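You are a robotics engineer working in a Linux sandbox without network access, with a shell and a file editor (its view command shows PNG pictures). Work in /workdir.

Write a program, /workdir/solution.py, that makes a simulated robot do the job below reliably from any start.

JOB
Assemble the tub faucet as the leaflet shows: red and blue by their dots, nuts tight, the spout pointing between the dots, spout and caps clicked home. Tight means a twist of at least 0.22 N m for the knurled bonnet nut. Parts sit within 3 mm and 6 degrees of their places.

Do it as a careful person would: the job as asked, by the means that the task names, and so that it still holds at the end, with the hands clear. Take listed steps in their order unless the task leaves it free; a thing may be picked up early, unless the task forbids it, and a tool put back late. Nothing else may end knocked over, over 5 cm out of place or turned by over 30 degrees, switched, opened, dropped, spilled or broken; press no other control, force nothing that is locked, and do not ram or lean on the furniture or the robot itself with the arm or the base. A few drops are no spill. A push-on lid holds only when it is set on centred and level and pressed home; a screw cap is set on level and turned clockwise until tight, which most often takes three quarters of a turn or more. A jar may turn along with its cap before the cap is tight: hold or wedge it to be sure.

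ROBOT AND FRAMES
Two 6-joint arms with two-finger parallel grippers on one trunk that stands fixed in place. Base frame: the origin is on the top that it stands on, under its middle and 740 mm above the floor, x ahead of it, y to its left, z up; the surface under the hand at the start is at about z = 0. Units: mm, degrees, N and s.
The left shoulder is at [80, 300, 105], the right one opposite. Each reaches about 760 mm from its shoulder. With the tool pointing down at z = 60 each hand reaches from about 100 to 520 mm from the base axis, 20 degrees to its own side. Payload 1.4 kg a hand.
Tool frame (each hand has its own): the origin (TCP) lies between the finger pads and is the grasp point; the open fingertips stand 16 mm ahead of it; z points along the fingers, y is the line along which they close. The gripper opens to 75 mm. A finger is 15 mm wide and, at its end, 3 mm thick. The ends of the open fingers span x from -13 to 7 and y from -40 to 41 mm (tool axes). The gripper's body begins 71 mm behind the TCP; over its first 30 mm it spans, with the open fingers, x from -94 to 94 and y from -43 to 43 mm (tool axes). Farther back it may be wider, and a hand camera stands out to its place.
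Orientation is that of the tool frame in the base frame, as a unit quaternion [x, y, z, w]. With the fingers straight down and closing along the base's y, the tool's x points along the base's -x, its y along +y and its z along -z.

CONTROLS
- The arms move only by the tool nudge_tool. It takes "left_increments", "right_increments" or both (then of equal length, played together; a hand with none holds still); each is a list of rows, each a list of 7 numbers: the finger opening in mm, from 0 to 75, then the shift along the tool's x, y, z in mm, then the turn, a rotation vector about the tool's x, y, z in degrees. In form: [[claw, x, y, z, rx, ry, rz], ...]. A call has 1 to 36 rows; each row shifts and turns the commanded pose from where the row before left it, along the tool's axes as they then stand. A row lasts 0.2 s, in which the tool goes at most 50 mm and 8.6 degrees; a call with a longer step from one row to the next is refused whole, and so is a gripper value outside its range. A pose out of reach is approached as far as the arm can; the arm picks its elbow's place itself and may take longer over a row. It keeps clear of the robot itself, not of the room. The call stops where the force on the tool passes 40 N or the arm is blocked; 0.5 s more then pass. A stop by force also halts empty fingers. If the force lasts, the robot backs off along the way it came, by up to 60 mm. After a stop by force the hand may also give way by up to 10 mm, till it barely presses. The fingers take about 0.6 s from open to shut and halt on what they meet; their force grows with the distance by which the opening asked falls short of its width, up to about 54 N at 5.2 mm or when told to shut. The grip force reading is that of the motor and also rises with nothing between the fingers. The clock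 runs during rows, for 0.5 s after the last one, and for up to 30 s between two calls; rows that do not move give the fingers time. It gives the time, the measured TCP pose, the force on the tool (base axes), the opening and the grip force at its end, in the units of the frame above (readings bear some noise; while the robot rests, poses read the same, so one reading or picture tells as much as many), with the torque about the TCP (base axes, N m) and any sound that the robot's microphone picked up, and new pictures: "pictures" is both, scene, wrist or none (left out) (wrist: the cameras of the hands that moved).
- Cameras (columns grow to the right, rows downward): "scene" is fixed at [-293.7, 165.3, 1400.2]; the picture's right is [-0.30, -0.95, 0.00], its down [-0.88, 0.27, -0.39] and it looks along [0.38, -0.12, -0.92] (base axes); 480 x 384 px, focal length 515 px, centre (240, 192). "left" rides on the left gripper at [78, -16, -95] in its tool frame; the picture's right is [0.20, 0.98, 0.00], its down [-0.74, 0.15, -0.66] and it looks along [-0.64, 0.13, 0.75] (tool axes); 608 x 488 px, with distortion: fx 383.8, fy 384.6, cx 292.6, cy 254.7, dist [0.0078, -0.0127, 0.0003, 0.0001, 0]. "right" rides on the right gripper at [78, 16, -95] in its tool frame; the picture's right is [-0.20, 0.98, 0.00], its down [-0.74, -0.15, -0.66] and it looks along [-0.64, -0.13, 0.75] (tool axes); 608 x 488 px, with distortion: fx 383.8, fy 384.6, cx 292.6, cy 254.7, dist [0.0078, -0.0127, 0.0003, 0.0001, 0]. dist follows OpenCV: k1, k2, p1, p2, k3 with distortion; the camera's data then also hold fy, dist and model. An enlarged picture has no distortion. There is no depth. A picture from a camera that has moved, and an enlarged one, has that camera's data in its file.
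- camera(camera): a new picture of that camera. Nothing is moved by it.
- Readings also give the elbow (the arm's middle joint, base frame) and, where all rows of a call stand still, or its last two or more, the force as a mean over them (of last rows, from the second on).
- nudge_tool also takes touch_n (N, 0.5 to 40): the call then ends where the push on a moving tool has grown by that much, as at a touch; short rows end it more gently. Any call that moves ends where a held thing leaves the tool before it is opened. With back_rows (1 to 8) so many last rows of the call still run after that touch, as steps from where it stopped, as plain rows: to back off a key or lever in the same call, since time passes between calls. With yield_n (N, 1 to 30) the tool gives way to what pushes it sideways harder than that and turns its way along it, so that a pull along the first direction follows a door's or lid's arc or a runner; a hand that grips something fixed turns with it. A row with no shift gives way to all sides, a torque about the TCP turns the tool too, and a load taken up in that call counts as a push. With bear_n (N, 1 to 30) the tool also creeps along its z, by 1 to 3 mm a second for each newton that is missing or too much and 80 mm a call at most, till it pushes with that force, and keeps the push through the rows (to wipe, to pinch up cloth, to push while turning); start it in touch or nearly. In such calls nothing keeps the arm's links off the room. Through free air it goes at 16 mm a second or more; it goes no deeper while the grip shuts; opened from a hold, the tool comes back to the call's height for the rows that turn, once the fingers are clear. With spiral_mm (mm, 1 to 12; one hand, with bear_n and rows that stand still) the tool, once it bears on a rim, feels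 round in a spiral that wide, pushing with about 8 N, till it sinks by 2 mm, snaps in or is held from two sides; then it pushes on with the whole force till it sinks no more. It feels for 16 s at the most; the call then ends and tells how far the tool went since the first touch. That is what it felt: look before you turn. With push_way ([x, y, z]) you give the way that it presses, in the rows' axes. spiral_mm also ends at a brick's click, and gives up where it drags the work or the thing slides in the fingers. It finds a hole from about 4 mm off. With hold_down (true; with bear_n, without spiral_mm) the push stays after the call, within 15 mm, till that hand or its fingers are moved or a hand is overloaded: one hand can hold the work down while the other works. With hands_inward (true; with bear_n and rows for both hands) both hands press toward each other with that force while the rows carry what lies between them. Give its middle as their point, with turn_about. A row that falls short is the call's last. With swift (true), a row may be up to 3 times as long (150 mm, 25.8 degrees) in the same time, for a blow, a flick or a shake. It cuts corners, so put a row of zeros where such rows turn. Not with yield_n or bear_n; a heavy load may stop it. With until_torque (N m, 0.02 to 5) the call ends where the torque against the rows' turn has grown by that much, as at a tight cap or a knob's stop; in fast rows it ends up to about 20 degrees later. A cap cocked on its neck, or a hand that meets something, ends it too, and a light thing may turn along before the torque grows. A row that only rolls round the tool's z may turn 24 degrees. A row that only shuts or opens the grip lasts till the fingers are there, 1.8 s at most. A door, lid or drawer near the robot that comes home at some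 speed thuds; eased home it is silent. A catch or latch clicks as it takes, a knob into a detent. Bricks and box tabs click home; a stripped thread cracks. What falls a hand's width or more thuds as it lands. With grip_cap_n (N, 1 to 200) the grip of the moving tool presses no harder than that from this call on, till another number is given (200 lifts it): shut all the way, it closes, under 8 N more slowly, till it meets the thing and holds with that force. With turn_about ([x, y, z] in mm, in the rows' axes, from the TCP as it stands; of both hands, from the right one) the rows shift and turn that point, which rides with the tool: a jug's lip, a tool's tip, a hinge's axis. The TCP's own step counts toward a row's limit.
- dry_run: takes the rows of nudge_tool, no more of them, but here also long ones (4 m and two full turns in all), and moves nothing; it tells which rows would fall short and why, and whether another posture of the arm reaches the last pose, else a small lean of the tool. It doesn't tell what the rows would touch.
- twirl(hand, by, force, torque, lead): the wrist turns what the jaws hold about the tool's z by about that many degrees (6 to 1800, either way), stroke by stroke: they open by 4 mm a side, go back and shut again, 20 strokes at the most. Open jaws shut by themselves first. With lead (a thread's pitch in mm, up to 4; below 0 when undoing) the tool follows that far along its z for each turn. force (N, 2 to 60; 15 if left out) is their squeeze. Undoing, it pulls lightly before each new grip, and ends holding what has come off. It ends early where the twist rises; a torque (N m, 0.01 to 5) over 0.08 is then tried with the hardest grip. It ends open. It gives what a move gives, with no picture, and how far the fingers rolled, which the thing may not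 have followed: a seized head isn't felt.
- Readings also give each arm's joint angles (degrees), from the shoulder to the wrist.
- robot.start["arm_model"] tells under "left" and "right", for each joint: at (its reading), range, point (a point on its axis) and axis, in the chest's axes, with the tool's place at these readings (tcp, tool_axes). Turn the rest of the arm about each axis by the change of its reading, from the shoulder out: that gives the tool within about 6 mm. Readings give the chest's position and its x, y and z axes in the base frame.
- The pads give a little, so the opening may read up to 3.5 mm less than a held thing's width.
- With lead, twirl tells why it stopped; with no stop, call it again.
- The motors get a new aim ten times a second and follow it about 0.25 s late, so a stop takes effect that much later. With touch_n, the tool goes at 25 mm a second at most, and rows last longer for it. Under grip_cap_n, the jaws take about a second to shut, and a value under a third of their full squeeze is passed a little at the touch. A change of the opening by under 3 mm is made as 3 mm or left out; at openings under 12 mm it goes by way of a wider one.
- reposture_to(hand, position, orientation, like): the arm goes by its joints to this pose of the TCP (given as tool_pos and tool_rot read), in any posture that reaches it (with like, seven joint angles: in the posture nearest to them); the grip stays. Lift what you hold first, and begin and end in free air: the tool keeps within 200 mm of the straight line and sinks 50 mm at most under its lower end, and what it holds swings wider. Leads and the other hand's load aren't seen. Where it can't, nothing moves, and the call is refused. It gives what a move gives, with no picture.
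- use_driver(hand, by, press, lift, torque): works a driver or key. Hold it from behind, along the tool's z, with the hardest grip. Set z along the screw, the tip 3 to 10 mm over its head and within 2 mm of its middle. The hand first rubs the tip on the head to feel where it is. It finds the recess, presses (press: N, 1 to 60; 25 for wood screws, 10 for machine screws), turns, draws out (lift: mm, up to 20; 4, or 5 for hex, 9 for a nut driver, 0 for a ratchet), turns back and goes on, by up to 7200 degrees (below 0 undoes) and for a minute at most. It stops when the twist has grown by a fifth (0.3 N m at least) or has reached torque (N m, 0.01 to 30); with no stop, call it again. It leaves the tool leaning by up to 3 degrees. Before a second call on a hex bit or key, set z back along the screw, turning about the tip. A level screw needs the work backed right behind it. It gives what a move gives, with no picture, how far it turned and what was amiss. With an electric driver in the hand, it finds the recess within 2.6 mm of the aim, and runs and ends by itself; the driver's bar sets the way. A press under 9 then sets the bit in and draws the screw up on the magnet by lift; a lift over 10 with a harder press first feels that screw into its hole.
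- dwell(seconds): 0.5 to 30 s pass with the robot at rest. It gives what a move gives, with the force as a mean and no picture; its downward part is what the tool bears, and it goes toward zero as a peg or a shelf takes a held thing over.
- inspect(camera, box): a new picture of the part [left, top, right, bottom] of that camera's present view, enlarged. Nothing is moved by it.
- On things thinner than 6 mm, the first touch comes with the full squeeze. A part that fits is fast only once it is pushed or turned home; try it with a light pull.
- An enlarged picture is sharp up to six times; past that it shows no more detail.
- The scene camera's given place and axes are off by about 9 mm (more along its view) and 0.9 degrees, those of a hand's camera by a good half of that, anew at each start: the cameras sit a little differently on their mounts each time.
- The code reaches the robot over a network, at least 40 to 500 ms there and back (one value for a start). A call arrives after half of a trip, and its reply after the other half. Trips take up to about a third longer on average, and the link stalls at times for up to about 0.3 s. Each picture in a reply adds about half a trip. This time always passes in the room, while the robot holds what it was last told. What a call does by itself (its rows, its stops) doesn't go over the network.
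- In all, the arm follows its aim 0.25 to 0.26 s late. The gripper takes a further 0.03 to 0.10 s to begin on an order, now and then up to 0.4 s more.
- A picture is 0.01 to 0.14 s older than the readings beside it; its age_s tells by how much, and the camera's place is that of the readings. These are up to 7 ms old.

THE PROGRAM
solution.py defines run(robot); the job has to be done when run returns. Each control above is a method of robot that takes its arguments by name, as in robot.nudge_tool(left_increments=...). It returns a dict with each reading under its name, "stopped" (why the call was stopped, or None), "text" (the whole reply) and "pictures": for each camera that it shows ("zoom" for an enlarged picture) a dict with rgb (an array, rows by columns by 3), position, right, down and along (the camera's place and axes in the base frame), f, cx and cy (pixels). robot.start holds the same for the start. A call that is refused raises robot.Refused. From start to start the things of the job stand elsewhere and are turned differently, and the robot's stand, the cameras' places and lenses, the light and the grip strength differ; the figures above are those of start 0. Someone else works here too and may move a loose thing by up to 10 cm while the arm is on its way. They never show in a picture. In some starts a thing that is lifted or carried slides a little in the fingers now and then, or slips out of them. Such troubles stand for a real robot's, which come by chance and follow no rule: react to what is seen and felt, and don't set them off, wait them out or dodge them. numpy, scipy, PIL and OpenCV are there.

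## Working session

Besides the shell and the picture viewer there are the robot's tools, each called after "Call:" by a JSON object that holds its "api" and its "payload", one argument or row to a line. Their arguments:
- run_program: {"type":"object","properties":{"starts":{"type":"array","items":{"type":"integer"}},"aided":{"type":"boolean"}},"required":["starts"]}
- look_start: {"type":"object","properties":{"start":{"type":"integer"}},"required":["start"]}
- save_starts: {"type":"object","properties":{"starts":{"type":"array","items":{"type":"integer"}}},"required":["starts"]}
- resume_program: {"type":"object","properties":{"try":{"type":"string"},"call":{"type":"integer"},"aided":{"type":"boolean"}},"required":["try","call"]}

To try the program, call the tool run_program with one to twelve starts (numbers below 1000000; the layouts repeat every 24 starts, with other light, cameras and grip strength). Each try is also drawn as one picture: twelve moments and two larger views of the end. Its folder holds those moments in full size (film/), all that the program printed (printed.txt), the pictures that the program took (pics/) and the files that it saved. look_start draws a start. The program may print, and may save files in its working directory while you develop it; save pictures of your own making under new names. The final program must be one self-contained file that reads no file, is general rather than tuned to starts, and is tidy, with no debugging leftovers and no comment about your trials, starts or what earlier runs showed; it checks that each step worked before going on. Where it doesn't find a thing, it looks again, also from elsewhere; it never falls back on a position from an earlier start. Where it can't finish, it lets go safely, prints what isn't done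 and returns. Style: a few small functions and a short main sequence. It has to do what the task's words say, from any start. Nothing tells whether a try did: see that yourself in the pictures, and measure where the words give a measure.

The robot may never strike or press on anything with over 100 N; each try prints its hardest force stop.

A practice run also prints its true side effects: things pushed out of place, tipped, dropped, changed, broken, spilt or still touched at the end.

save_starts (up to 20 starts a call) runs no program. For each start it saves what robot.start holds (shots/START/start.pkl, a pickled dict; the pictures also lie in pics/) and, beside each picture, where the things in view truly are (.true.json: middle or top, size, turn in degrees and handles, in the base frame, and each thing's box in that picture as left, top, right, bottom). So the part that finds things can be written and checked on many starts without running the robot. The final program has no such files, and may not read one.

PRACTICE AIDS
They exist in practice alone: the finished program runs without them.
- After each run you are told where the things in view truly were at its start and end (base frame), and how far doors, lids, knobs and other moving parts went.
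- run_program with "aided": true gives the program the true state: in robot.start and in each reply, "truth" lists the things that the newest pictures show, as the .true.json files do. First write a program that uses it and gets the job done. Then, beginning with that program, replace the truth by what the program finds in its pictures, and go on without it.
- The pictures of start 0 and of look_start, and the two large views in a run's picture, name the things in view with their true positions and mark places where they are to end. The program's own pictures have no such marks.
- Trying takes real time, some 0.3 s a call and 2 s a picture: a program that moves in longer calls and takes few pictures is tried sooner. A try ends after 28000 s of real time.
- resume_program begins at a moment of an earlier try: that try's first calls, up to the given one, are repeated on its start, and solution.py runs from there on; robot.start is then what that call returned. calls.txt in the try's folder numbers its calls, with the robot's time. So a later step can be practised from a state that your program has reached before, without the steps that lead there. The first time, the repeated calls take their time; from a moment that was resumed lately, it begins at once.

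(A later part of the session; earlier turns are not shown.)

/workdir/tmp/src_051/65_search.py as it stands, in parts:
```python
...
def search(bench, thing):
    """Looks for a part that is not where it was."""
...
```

View /workdir/tmp/endv.png

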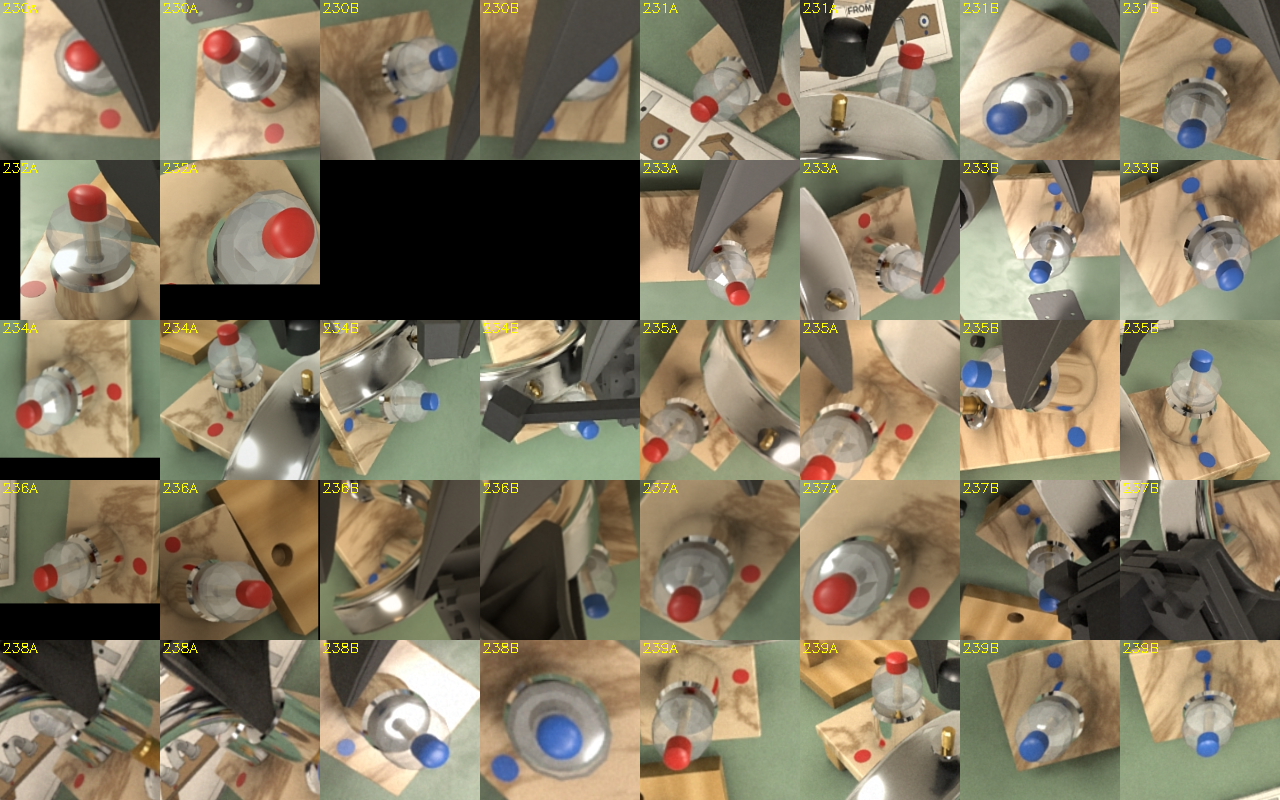

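```bash
cd /workdir && python3 - <<'E'
import glob,re,cv2,numpy as np
fs=sorted(glob.glob('runs/051_start237/pics/*.png'),key=lambda f:int(re.search(r'/(\d+)_\w+\.png',f).group(1)))[-20:]
ims=[]
for f in fs:
    t=cv2.resize(cv2.imread(f),(380,305));cv2.putText(t,f.split('/')[-1],(2,14),0,.5,(0,255,255),1);ims.append(t)
cv2.imwrite('tmp/m237.png',np.vstack([np.hstack(ims[k:k+5]) for k in range(0,20,5)]))
E
cat runs/051_start237/printed.txt; ls runs/051_start237 runs/051_start237/film; df -h /workdir | tail -1
```

```text
The faucet is assembled.
runs/051_start237:
calls.txt
film
film.png
pics
printed.txt
solution.py

runs/051_start237/film:
00_0s.png
01_63s.png
02_123s.png
03_212s.png
04_337s.png
05_524s.png
06_734s.png
07_956s.png
08_1182s.png
09_1461s.png
10_1802s.png
11_2162s.png
/dev/vda        252G  8.1G   74G  10% /
```

View /workdir/tmp/m237.png

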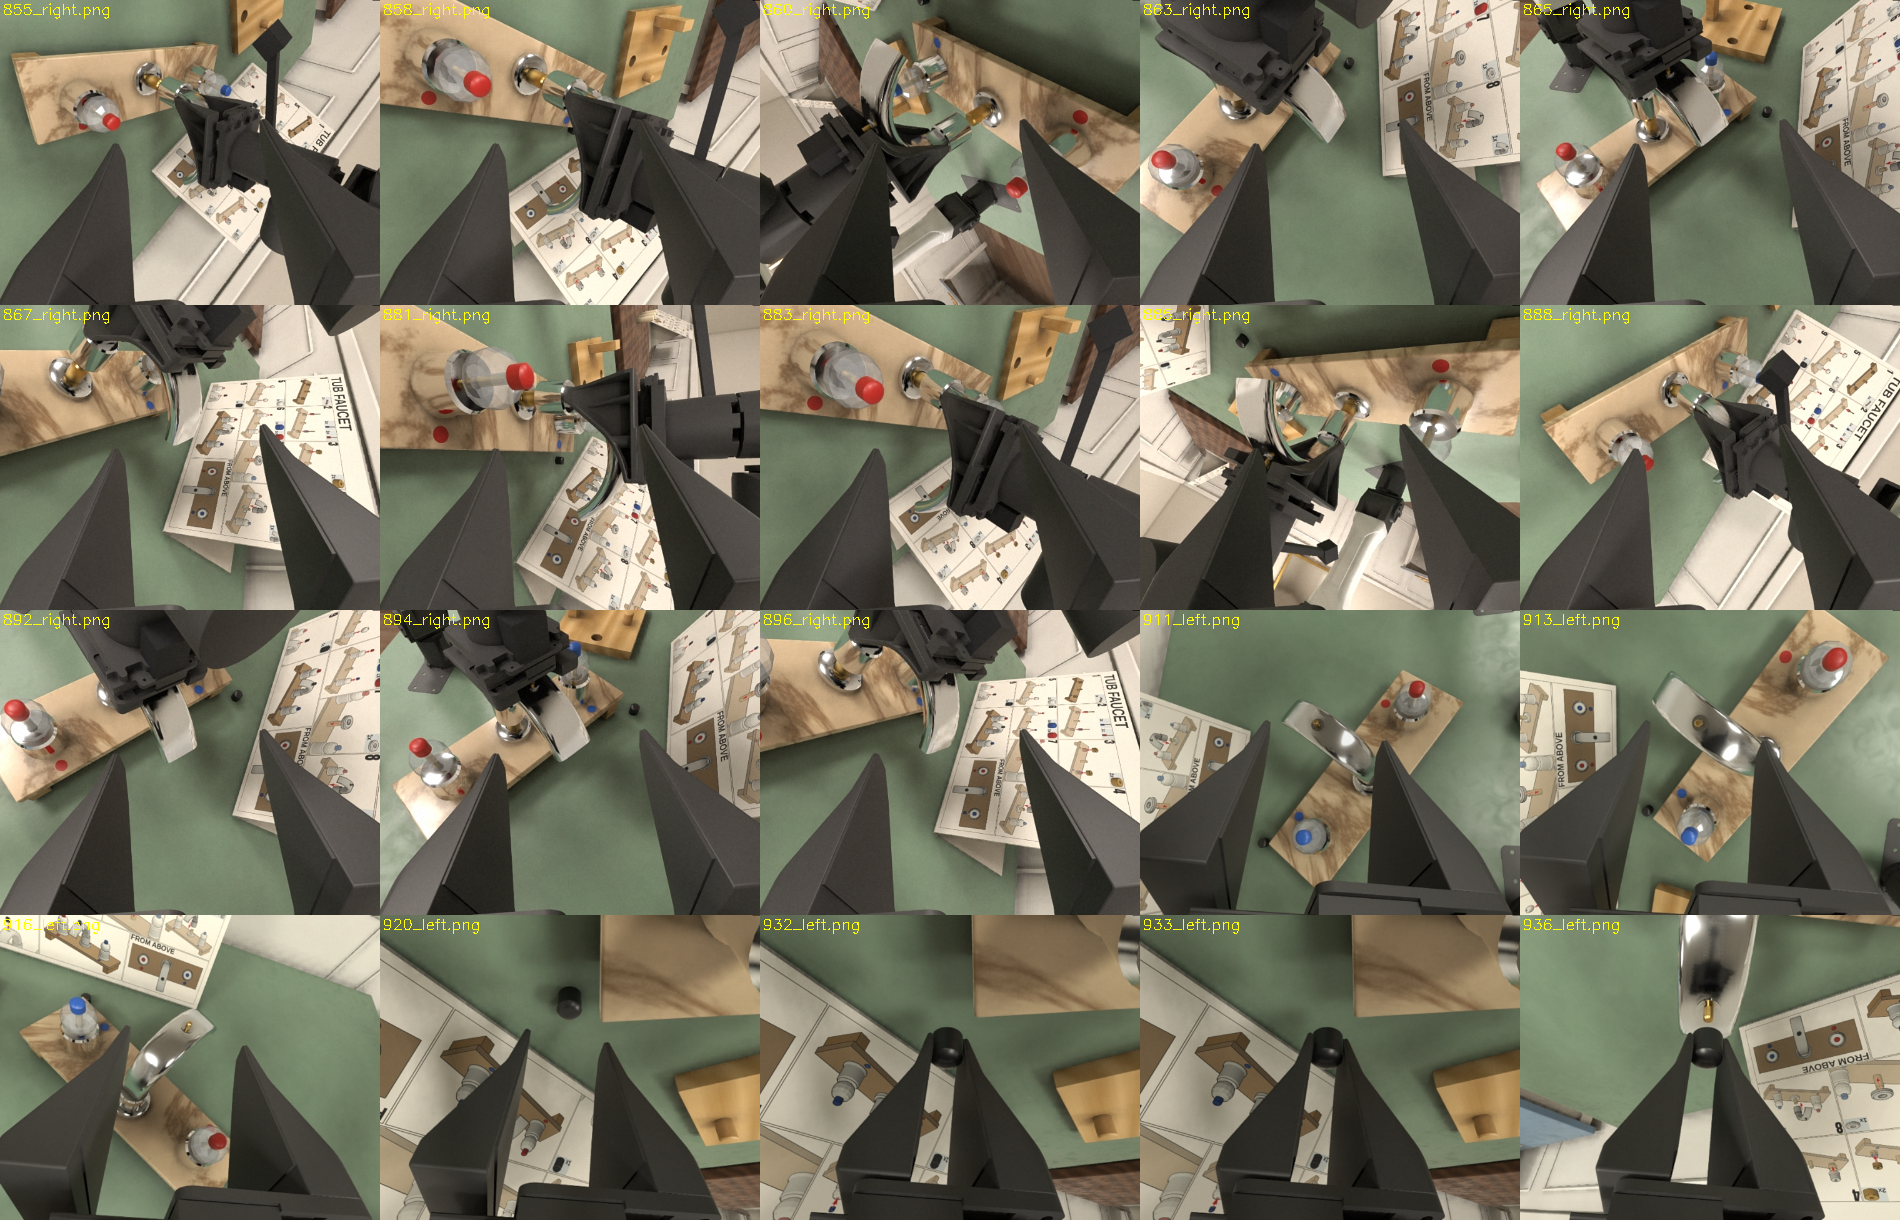

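Call:
{"api": "run_program", "payload": {
  "starts": [240,241,242,243,244,245,246,247,248,249]
}}

```text
start 240: the program ran to its end; ended at 1895 s after 881 calls; force stops 0; side effects: none; picture: runs/052_start240/film.png
truly, at the start (base frame, mm): faucet deck plate middle [257.0, 2.0, 43.0], turned 2.0 degrees; valve cartridge middle [159.0, 250.0, 41.0], turned -99.0 degrees; valve cover middle [493.0, -266.0, 21.0], turned -47.0 degrees; crystal knob middle [188.0, 118.0, 18.0], turned -105.0 degrees; valve cover middle [182.0, -271.0, 21.0], turned -51.0 degrees; crystal knob middle [148.0, -399.0, 18.0], turned 170.0 degrees; spout flange middle [319.0, -392.0, 6.0], turned 33.0 degrees; knurled bonnet nut middle [254.0, -97.0, 11.0], turned -15.0 degrees; index cap middle [302.0, -273.0, 7.0], turned -76.0 degrees; knurled bonnet nut middle [414.0, -236.0, 11.0], turned -105.0 degrees; arched spout middle [410.0, 451.0, 80.0], turned -96.0 degrees; spout holder middle [410.0, 451.0, 44.0], turned -96.0 degrees; leaflet middle [619.0, 69.0, 133.0], turned -98.0 degrees
truly, at the end (base frame, mm): faucet deck plate middle [257.0, 3.0, 43.0], turned 2.0 degrees; crystal knob middle [372.0, 7.0, 105.0], turned -103.0 degrees; valve cover middle [370.0, 7.0, 67.0], turned 118.0 degrees; index cap middle [142.0, 0.0, 130.0], turned -22.0 degrees; index cap middle [372.0, 6.0, 130.0], turned -77.0 degrees; arched spout middle [254.0, -42.0, 118.0], turned -2.0 degrees; diverter button middle [254.0, -55.0, 178.0], turned 102.0 degrees; spout holder middle [410.0, 451.0, 44.0], turned -96.0 degrees
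trouble: the red cap is no longer where it was
a look is left out: the left arm finds no free way
The faucet is assembled.

start 241: the program ran to its end; ended at 2087 s after 935 calls; force stops 0; side effects: none; picture: runs/052_start241/film.png
truly, at the start (base frame, mm): faucet deck plate middle [318.0, 7.0, 43.0], turned 96.0 degrees; valve cartridge middle [198.0, 317.0, 41.0], turned 42.0 degrees; valve cover middle [377.0, -305.0, 21.0], turned -115.0 degrees; crystal knob middle [112.0, 76.0, 18.0], turned 156.0 degrees; valve cartridge middle [206.0, 115.0, 41.0], turned 163.0 degrees; valve cover middle [524.0, -319.0, 21.0], turned -161.0 degrees; crystal knob middle [163.0, -472.0, 18.0], turned 116.0 degrees; spout flange middle [487.0, -216.0, 6.0], turned -18.0 degrees; knurled bonnet nut middle [193.0, -122.0, 11.0], turned -114.0 degrees; knurled bonnet nut middle [326.0, -396.0, 11.0], turned -103.0 degrees; arched spout middle [377.0, 407.0, 80.0], turned -71.0 degrees; diverter button middle [350.0, 239.0, 9.0], turned -103.0 degrees; spout holder middle [377.0, 407.0, 44.0], turned -71.0 degrees; leaflet middle [555.0, 54.0, 133.0], turned -94.0 degrees
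truly, at the end (base frame, mm): faucet deck plate middle [317.0, 7.0, 43.0], turned 96.0 degrees; valve cover middle [328.0, -108.0, 67.0], turned -79.0 degrees; crystal knob middle [329.0, -107.0, 105.0], turned 47.0 degrees; valve cover middle [305.0, 122.0, 67.0], turned -104.0 degrees; crystal knob middle [306.0, 121.0, 105.0], turned 175.0 degrees; index cap middle [329.0, -107.0, 130.0], turned 13.0 degrees; index cap middle [306.0, 121.0, 130.0], turned 36.0 degrees; arched spout middle [363.0, 10.0, 118.0], turned 94.0 degrees; diverter button middle [375.0, 11.0, 178.0], turned -105.0 degrees; spout holder middle [377.0, 408.0, 44.0], turned -71.0 degrees
trouble: the red knob is no longer where it was
trouble: a move was stopped (stopped in row 12 (right hand): the held thing left the tool; the commanded pose is now the measured one)
a look is left out: the right arm finds no free way
The faucet is assembled.

start 242: the program ran to its end; ended at 2370 s after 1059 calls; force stops 0; side effects: none; picture: runs/052_start242/film.png
truly, at the start (base frame, mm): faucet deck plate middle [306.0, 187.0, 43.0], turned -92.0 degrees; valve cover middle [457.0, -238.0, 21.0], turned 16.0 degrees; crystal knob middle [195.0, 77.0, 18.0], turned -143.0 degrees; valve cartridge middle [445.0, 373.0, 41.0], turned -169.0 degrees; valve cover middle [40.0, -101.0, 21.0], turned -109.0 degrees; crystal knob middle [288.0, -311.0, 18.0], turned 107.0 degrees; spout flange middle [489.0, 5.0, 6.0], turned 157.0 degrees; knurled bonnet nut middle [241.0, -74.0, 11.0], turned -120.0 degrees; index cap middle [120.0, -71.0, 7.0], turned 103.0 degrees; knurled bonnet nut middle [433.0, -160.0, 11.0], turned -101.0 degrees; arched spout middle [340.0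, 551.0, 80.0], turned -93.0 degrees; diverter button middle [518.0, 212.0, 9.0], turned 44.0 degrees; leaflet middle [648.0, 206.0, 133.0], turned -89.0 degrees; spout holder middle [340.0, 551.0, 44.0], turned -93.0 degrees
truly, at the end (base frame, mm): faucet deck plate middle [306.0, 187.0, 43.0], turned -91.0 degrees; valve cover middle [304.0, 71.0, 67.0], turned 73.0 degrees; crystal knob middle [309.0, 302.0, 105.0], turned -114.0 degrees; valve cover middle [309.0, 303.0, 67.0], turned -9.0 degrees; crystal knob middle [303.0, 72.0, 105.0], turned 87.0 degrees; spout flange middle [318.0, 187.0, 52.0], turned 165.0 degrees; index cap middle [309.0, 302.0, 130.0], turned -77.0 degrees; index cap middle [303.0, 72.0, 130.0], turned -70.0 degrees; arched spout middle [261.0, 188.0, 118.0], turned -91.0 degrees; diverter button middle [248.0, 188.0, 178.0], turned 27.0 degrees; spout holder middle [340.0, 551.0, 44.0], turned -93.0 degrees
trouble: a move was stopped (stopped in row 6 (right hand): the held thing left the tool; the commanded pose is now the measured one)
trouble: a move was stopped (stopped in row 16 (left hand): the held thing left the tool; the commanded pose is now the measured one)
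trouble: a move was stopped (stopped in row 9 (left hand): the held thing left the tool; the commanded pose is now the measured one)
The faucet is assembled.

start 243: the program ran to its end; ended at 1664 s after 815 calls; force stops 0; side effects: none; picture: runs/052_start243/film.png
truly, at the start (base frame, mm): faucet deck plate middle [330.0, 0.0, 43.0], turned -90.0 degrees; valve cartridge middle [187.0, 414.0, 41.0], turned 148.0 degrees; valve cover middle [484.0, -262.0, 21.0], turned 39.0 degrees; crystal knob middle [187.0, -170.0, 18.0], turned 117.0 degrees; valve cover middle [377.0, -239.0, 21.0], turned -168.0 degrees; crystal knob middle [226.0, 37.0, 18.0], turned 52.0 degrees; spout flange middle [459.0, 18.0, 6.0], turned -121.0 degrees; index cap middle [381.0, -426.0, 7.0], turned -72.0 degrees; knurled bonnet nut middle [249.0, -338.0, 11.0], turned -70.0 degrees; index cap middle [343.0, -334.0, 7.0], turned 123.0 degrees; arched spout middle [372.0, 330.0, 80.0], turned -90.0 degrees; diverter button middle [58.0, 95.0, 9.0], turned 144.0 degrees; spout holder middle [373.0, 330.0, 44.0], turned -90.0 degrees; leaflet middle [627.0, 71.0, 133.0], turned -85.0 degrees
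truly, at the end (base frame, mm): faucet deck plate middle [330.0, 0.0, 43.0], turned -90.0 degrees; valve cover middle [329.0, 116.0, 67.0], turned 92.0 degrees; crystal knob middle [330.0, -115.0, 105.0], turned -129.0 degrees; valve cover middle [329.0, -116.0, 67.0], turned -124.0 degrees; crystal knob middle [330.0, 115.0, 105.0], turned 22.0 degrees; spout flange middle [341.0, 0.0, 52.0], turned -154.0 degrees; index cap middle [330.0, 115.0, 130.0], turned -6.0 degrees; index cap middle [330.0, -115.0, 130.0], turned 153.0 degrees; arched spout middle [284.0, 0.0, 118.0], turned -90.0 degrees; diverter button middle [272.0, 0.0, 178.0], turned -41.0 degrees; spout holder middle [373.0, 330.0, 44.0], turned -90.0 degrees
trouble: the blue cover is no longer where it was
The faucet is assembled.

start 244: the program ran to its end; ended at 1784 s after 850 calls; force stops 0; side effects: none; picture: runs/052_start244/film.png
truly, at the start (base frame, mm): faucet deck plate middle [355.0, 11.0, 43.0], turned 92.0 degrees; valve cartridge middle [214.0, 220.0, 41.0], turned 88.0 degrees; valve cover middle [173.0, -40.0, 21.0], turned 137.0 degrees; crystal knob middle [44.0, -127.0, 18.0], turned -15.0 degrees; valve cartridge middle [361.0, 242.0, 41.0], turned -175.0 degrees; valve cover middle [581.0, -285.0, 21.0], turned -172.0 degrees; crystal knob middle [160.0, 124.0, 18.0], turned 101.0 degrees; spout flange middle [287.0, -382.0, 6.0], turned -101.0 degrees; index cap middle [261.0, -290.0, 7.0], turned -23.0 degrees; knurled bonnet nut middle [425.0, -237.0, 11.0], turned -92.0 degrees; index cap middle [355.0, -254.0, 7.0], turned 62.0 degrees; arched spout middle [353.0, 415.0, 80.0], turned -70.0 degrees; diverter button middle [210.0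, 307.0, 9.0], turned 96.0 degrees; spout holder middle [354.0, 415.0, 44.0], turned -70.0 degrees; leaflet middle [617.0, 103.0, 133.0], turned -86.0 degrees
truly, at the end (base frame, mm): faucet deck plate middle [355.0, 11.0, 43.0], turned 92.0 degrees; valve cover middle [350.0, 125.0, 67.0], turned -178.0 degrees; crystal knob middle [359.0, -104.0, 105.0], turned 53.0 degrees; valve cover middle [358.0, -104.0, 67.0], turned -140.0 degrees; crystal knob middle [350.0, 126.0, 105.0], turned 14.0 degrees; spout flange middle [342.0, 11.0, 52.0], turned -81.0 degrees; index cap middle [359.0, -104.0, 130.0], turned -63.0 degrees; index cap middle [350.0, 126.0, 130.0], turned 70.0 degrees; arched spout middle [400.0, 13.0, 118.0], turned 92.0 degrees; diverter button middle [412.0, 14.0, 178.0], turned 69.0 degrees; spout holder middle [354.0, 415.0, 44.0], turned -70.0 degrees
The faucet is assembled.

start 245: the program ran to its end; ended at 1857 s after 881 calls; force stops 0; side effects: none; picture: runs/052_start245/film.png
truly, at the start (base frame, mm): faucet deck plate middle [321.0, 195.0, 43.0], turned -94.0 degrees; valve cartridge middle [509.0, 204.0, 11.0], turned 153.0 degrees; valve cover middle [139.0, -153.0, 21.0], turned 9.0 degrees; valve cartridge middle [491.0, 685.0, 41.0], turned -69.0 degrees; crystal knob middle [141.0, -231.0, 18.0], turned -7.0 degrees; spout flange middle [471.0, 262.0, 6.0], turned 156.0 degrees; knurled bonnet nut middle [201.0, -25.0, 11.0], turned -88.0 degrees; knurled bonnet nut middle [286.0, -79.0, 11.0], turned 163.0 degrees; arched spout middle [365.0, 517.0, 80.0], turned -90.0 degrees; leaflet middle [635.0, 298.0, 133.0], turned -90.0 degrees; spout holder middle [365.0, 517.0, 44.0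], turned -90.0 degrees
truly, at the end (base frame, mm): faucet deck plate middle [321.0, 196.0, 43.0], turned -94.0 degrees; valve cover middle [329.0, 311.0, 67.0], turned 135.0 degrees; crystal knob middle [329.0, 310.0, 105.0], turned 130.0 degrees; valve cover middle [312.0, 81.0, 67.0], turned 41.0 degrees; crystal knob middle [312.0, 81.0, 105.0], turned 151.0 degrees; spout flange middle [332.0, 195.0, 52.0], turned 144.0 degrees; index cap middle [329.0, 310.0, 130.0], turned 10.0 degrees; index cap middle [312.0, 81.0, 130.0], turned -60.0 degrees; arched spout middle [275.0, 199.0, 118.0], turned -94.0 degrees; diverter button middle [263.0, 200.0, 178.0], turned -152.0 degrees; spout holder middle [365.0, 517.0, 44.0], turned -90.0 degrees
trouble: a move was stopped (stopped in row 7 (left hand): the held thing left the tool; the commanded pose is now the measured one)
The faucet is assembled.

start 246: the program ran to its end; ended at 1886 s after 867 calls; force stops 0; side effects: none; picture: runs/052_start246/film.png
truly, at the start (base frame, mm): faucet deck plate middle [412.0, 269.0, 43.0], turned 90.0 degrees; valve cartridge middle [245.0, 428.0, 41.0], turned 161.0 degrees; valve cover middle [531.0, 32.0, 21.0], turned 59.0 degrees; crystal knob middle [464.0, -219.0, 18.0], turned -31.0 degrees; valve cartridge middle [463.0, 594.0, 41.0], turned 86.0 degrees; valve cover middle [431.0, -29.0, 21.0], turned 137.0 degrees; crystal knob middle [88.0, 92.0, 18.0], turned 125.0 degrees; spout flange middle [228.0, -207.0, 6.0], turned -75.0 degrees; knurled bonnet nut middle [262.0, 148.0, 11.0], turned -106.0 degrees; index cap middle [210.0, -60.0, 7.0], turned -121.0 degrees; knurled bonnet nut middle [305.0, -42.0, 11.0],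 turned -111.0 degrees; index cap middle [357.0, 47.0, 7.0], turned -95.0 degrees; arched spout middle [311.0, 590.0, 80.0], turned -64.0 degrees; leaflet middle [613.0, 332.0, 133.0], turned -82.0 degrees; spout holder middle [311.0, 591.0, 44.0], turned -64.0 degrees
truly, at the end (base frame, mm): faucet deck plate middle [412.0, 269.0, 43.0], turned 91.0 degrees; valve cover middle [412.0, 155.0, 67.0], turned 54.0 degrees; crystal knob middle [413.0, 154.0, 105.0], turned 10.0 degrees; valve cover middle [410.0, 384.0, 67.0], turned -168.0 degrees; crystal knob middle [411.0, 384.0, 105.0], turned -97.0 degrees; spout flange middle [399.0, 269.0, 52.0], turned -9.0 degrees; index cap middle [413.0, 154.0, 130.0], turned -66.0 degrees; index cap middle [411.0, 384.0, 130.0], turned -16.0 degrees; arched spout middle [457.0, 268.0, 118.0], turned 89.0 degrees; diverter button middle [470.0, 268.0, 178.0], turned -57.0 degrees; spout holder middle [311.0, 590.0, 44.0], turned -65.0 degrees; leaflet middle [613.0, 332.0, 133.0], turned -82.0 degrees
The faucet is assembled.

start 247: the program ran to its end; ended at 1667 s after 815 calls; force stops 0; side effects: none; picture: runs/052_start247/film.png
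truly, at the start (base frame, mm): faucet deck plate middle [305.0, 210.0, 43.0], turned -89.0 degrees; valve cartridge middle [192.0, 208.0, 41.0], turned -2.0 degrees; valve cover middle [66.0, 143.0, 21.0], turned 3.0 degrees; crystal knob middle [432.0, 140.0, 18.0], turned 79.0 degrees; valve cartridge middle [410.0, 250.0, 41.0], turned -58.0 degrees; valve cover middle [468.0, -278.0, 21.0], turned -169.0 degrees; crystal knob middle [258.0, -159.0, 18.0], turned 126.0 degrees; spout flange middle [624.0, -164.0, 6.0], turned -20.0 degrees; knurled bonnet nut middle [165.0, 11.0, 11.0], turned 1.0 degrees; index cap middle [273.0, -92.0, 7.0], turned 164.0 degrees; knurled bonnet nut middle [392.0, -180.0, 11.0], turned -138.0 degrees; index cap middle [444.0, -30.0, 7.0], turned -111.0 degrees; arched spout middle [409.0, 526.0, 80.0], turned -99.0 degrees; diverter button middle [143.0, 95.0, 9.0], turned -1.0 degrees; spout holder middle [409.0, 526.0, 44.0], turned -99.0 degrees; leaflet middle [612.0, 132.0, 133.0], turned -93.0 degrees
truly, at the end (base frame, mm): faucet deck plate middle [304.0, 211.0, 43.0], turned -89.0 degrees; valve cover middle [301.0, 326.0, 67.0], turned -49.0 degrees; crystal knob middle [302.0, 326.0, 105.0], turned 111.0 degrees; valve cover middle [307.0, 96.0, 67.0], turned -112.0 degrees; crystal knob middle [307.0, 96.0, 105.0], turned 157.0 degrees; spout flange middle [317.0, 211.0, 52.0], turned -13.0 degrees; index cap middle [302.0, 326.0, 130.0], turned -129.0 degrees; index cap middle [306.0, 96.0, 130.0], turned -104.0 degrees; arched spout middle [259.0, 210.0, 118.0], turned -89.0 degrees; diverter button middle [246.0, 209.0, 178.0], turned 138.0 degrees; spout holder middle [410.0, 526.0, 44.0], turned -99.0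 degrees
The faucet is assembled.

start 248: the program ran to its end; ended at 2041 s after 919 calls; force stops 0; side effects: none; picture: runs/052_start248/film.png
truly, at the start (base frame, mm): faucet deck plate middle [291.0, 324.0, 43.0], turned 38.0 degrees; valve cartridge middle [776.0, 401.0, 41.0], turned -63.0 degrees; valve cover middle [573.0, 220.0, 21.0], turned 163.0 degrees; crystal knob middle [276.0, -193.0, 18.0], turned 84.0 degrees; valve cartridge middle [545.0, 146.0, 41.0], turned 79.0 degrees; valve cover middle [390.0, 126.0, 21.0], turned 3.0 degrees; crystal knob middle [117.0, 133.0, 18.0], turned 151.0 degrees; spout flange middle [364.0, -46.0, 6.0], turned -172.0 degrees; knurled bonnet nut middle [181.0, -137.0, 11.0], turned -138.0 degrees; arched spout middle [645.0, 482.0, 80.0], turned -140.0 degrees; diverter button middle [613.0, 300.0, 9.0], turned -30.0 degrees; spout holder middle [645.0, 482.0, 44.0], turned -140.0 degrees; leaflet middle [693.0, -12.0, 133.0], turned -135.0 degrees
truly, at the end (base frame, mm): faucet deck plate middle [290.0, 325.0, 43.0], turned 38.0 degrees; valve cover middle [200.0, 255.0, 67.0], turned -160.0 degrees; crystal knob middle [381.0, 396.0, 105.0], turned 157.0 degrees; valve cover middle [381.0, 395.0, 67.0], turned 40.0 degrees; crystal knob middle [200.0, 254.0, 105.0], turned 177.0 degrees; spout flange middle [283.0, 335.0, 52.0], turned -111.0 degrees; index cap middle [381.0, 396.0, 130.0], turned 172.0 degrees; arched spout middle [318.0, 289.0, 118.0], turned 38.0 degrees; diverter button middle [326.0, 279.0, 178.0], turned -28.0 degrees
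The faucet is assembled.

start 249: the program ran to its end; ended at 1861 s after 838 calls; force stops 0; side effects: none; picture: runs/052_start249/film.png
truly, at the start (base frame, mm): faucet deck plate middle [283.0, 110.0, 43.0], turned 177.0 degrees; valve cartridge middle [251.0, 358.0, 41.0], turned 19.0 degrees; valve cover middle [555.0, -164.0, 21.0], turned -115.0 degrees; crystal knob middle [264.0, 259.0, 18.0], turned 18.0 degrees; valve cartridge middle [228.0, 434.0, 41.0], turned -88.0 degrees; valve cover middle [131.0, -205.0, 21.0], turned 62.0 degrees; crystal knob middle [378.0, -219.0, 18.0], turned 78.0 degrees; spout flange middle [108.0, -61.0, 6.0], turned -22.0 degrees; knurled bonnet nut middle [222.0, -57.0, 11.0], turned -150.0 degrees; index cap middle [223.0, -135.0, 7.0], turned -71.0 degrees; knurled bonnet nut middle [290.0, -286.0, 11.0], turned -77.0 degrees; index cap middle [259.0, -203.0, 7.0], turned -39.0 degrees; arched spout middle [354.0, 519.0, 80.0], turned -94.0 degrees; diverter button middle [203.0, 546.0, 9.0], turned -155.0 degrees; spout holder middle [354.0, 519.0, 44.0], turned -94.0 degrees; leaflet middle [596.0, 117.0, 133.0], turned -91.0 degrees
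truly, at the end (base frame, mm): faucet deck plate middle [283.0, 110.0, 43.0], turned 177.0 degrees; valve cover middle [398.0, 106.0, 67.0], turned -118.0 degrees; crystal knob middle [168.0, 115.0, 105.0], turned -32.0 degrees; valve cover middle [167.0, 115.0, 67.0], turned -13.0 degrees; crystal knob middle [398.0, 105.0, 105.0], turned 157.0 degrees; spout flange middle [282.0, 98.0, 52.0], turned -15.0 degrees; index cap middle [398.0, 105.0, 130.0], turned -25.0 degrees; knurled bonnet nut middle [168.0, 115.0, 69.0], turned 92.0 degrees; index cap middle [168.0, 115.0, 130.0], turned -30.0 degrees; arched spout middle [284.0, 155.0, 118.0], turned 178.0 degrees; diverter button middle [285.0, 168.0, 178.0], turned 119.0 degrees; spout holder middle [354.0, 520.0, 44.0], turned -94.0 degrees
trouble: the blue nut is no longer where it was
trouble: a place is out of the right arm's reach
The faucet is assembled.
```

```bash
cd /workdir && python3 tmp/endv.py 052 240:257,3,2 241:317,7,96 242:306,187,-91 243:330,0,-90 244:355,11,92 245:321,196,-94 246:412,269,91 247:304,211,-89 248:290,325,38 249:283,110,177
python3 - <<'E'
import glob,re,cv2,numpy as np
rows=[]
for s in (240,241,248):
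    fs=sorted(glob.glob(f'runs/052_start{s}/pics/*.png'),key=lambda f:int(re.search(r'/(\d+)_\w+\.png',f).group(1)))[-14:-4]
    ims=[]
    for f in fs:
        t=cv2.resize(cv2.imread(f),(380,305));cv2.putText(t,str(s)+' '+f.split('/')[-1],(2,14),0,.5,(0,255,255),1);ims.append(t)
    rows+=[np.hstack(ims[:5]),np.hstack(ims[5:])]
cv2.imwrite('tmp/m237.png',np.vstack(rows))
E
ls src
```

```text
00_head.py
10_kin.py
20_arm.py
25_shapes.py
30_survey.py
35_find.py
40_room.py
45_plan.py
50_moves.py
60_hands.py
65_search.py
67_carry.py
70_job.py
80_main.py
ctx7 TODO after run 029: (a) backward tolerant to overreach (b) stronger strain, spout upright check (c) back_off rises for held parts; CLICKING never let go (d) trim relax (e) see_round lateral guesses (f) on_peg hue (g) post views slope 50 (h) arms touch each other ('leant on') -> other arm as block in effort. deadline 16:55
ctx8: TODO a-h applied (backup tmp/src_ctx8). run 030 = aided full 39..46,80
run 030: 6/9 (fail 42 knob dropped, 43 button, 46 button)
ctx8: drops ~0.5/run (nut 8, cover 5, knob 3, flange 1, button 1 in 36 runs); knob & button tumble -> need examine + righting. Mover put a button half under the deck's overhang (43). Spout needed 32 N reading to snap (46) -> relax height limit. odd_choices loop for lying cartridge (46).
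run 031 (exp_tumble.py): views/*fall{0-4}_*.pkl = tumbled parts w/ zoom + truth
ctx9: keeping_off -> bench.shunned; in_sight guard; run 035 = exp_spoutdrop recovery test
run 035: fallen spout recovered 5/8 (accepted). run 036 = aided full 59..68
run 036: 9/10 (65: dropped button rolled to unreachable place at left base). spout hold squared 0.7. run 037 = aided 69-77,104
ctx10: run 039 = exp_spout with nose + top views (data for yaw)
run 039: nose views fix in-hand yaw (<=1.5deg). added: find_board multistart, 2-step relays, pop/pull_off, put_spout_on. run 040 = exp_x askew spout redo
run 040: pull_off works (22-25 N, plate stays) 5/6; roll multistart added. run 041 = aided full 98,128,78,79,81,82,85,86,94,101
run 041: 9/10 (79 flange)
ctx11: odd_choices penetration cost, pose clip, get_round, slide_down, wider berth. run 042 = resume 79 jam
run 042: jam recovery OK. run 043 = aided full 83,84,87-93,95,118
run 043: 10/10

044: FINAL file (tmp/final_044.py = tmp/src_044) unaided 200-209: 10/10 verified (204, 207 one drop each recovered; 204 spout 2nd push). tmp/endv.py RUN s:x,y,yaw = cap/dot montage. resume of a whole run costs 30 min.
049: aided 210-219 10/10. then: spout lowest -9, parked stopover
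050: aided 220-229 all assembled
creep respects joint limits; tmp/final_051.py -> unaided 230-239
```

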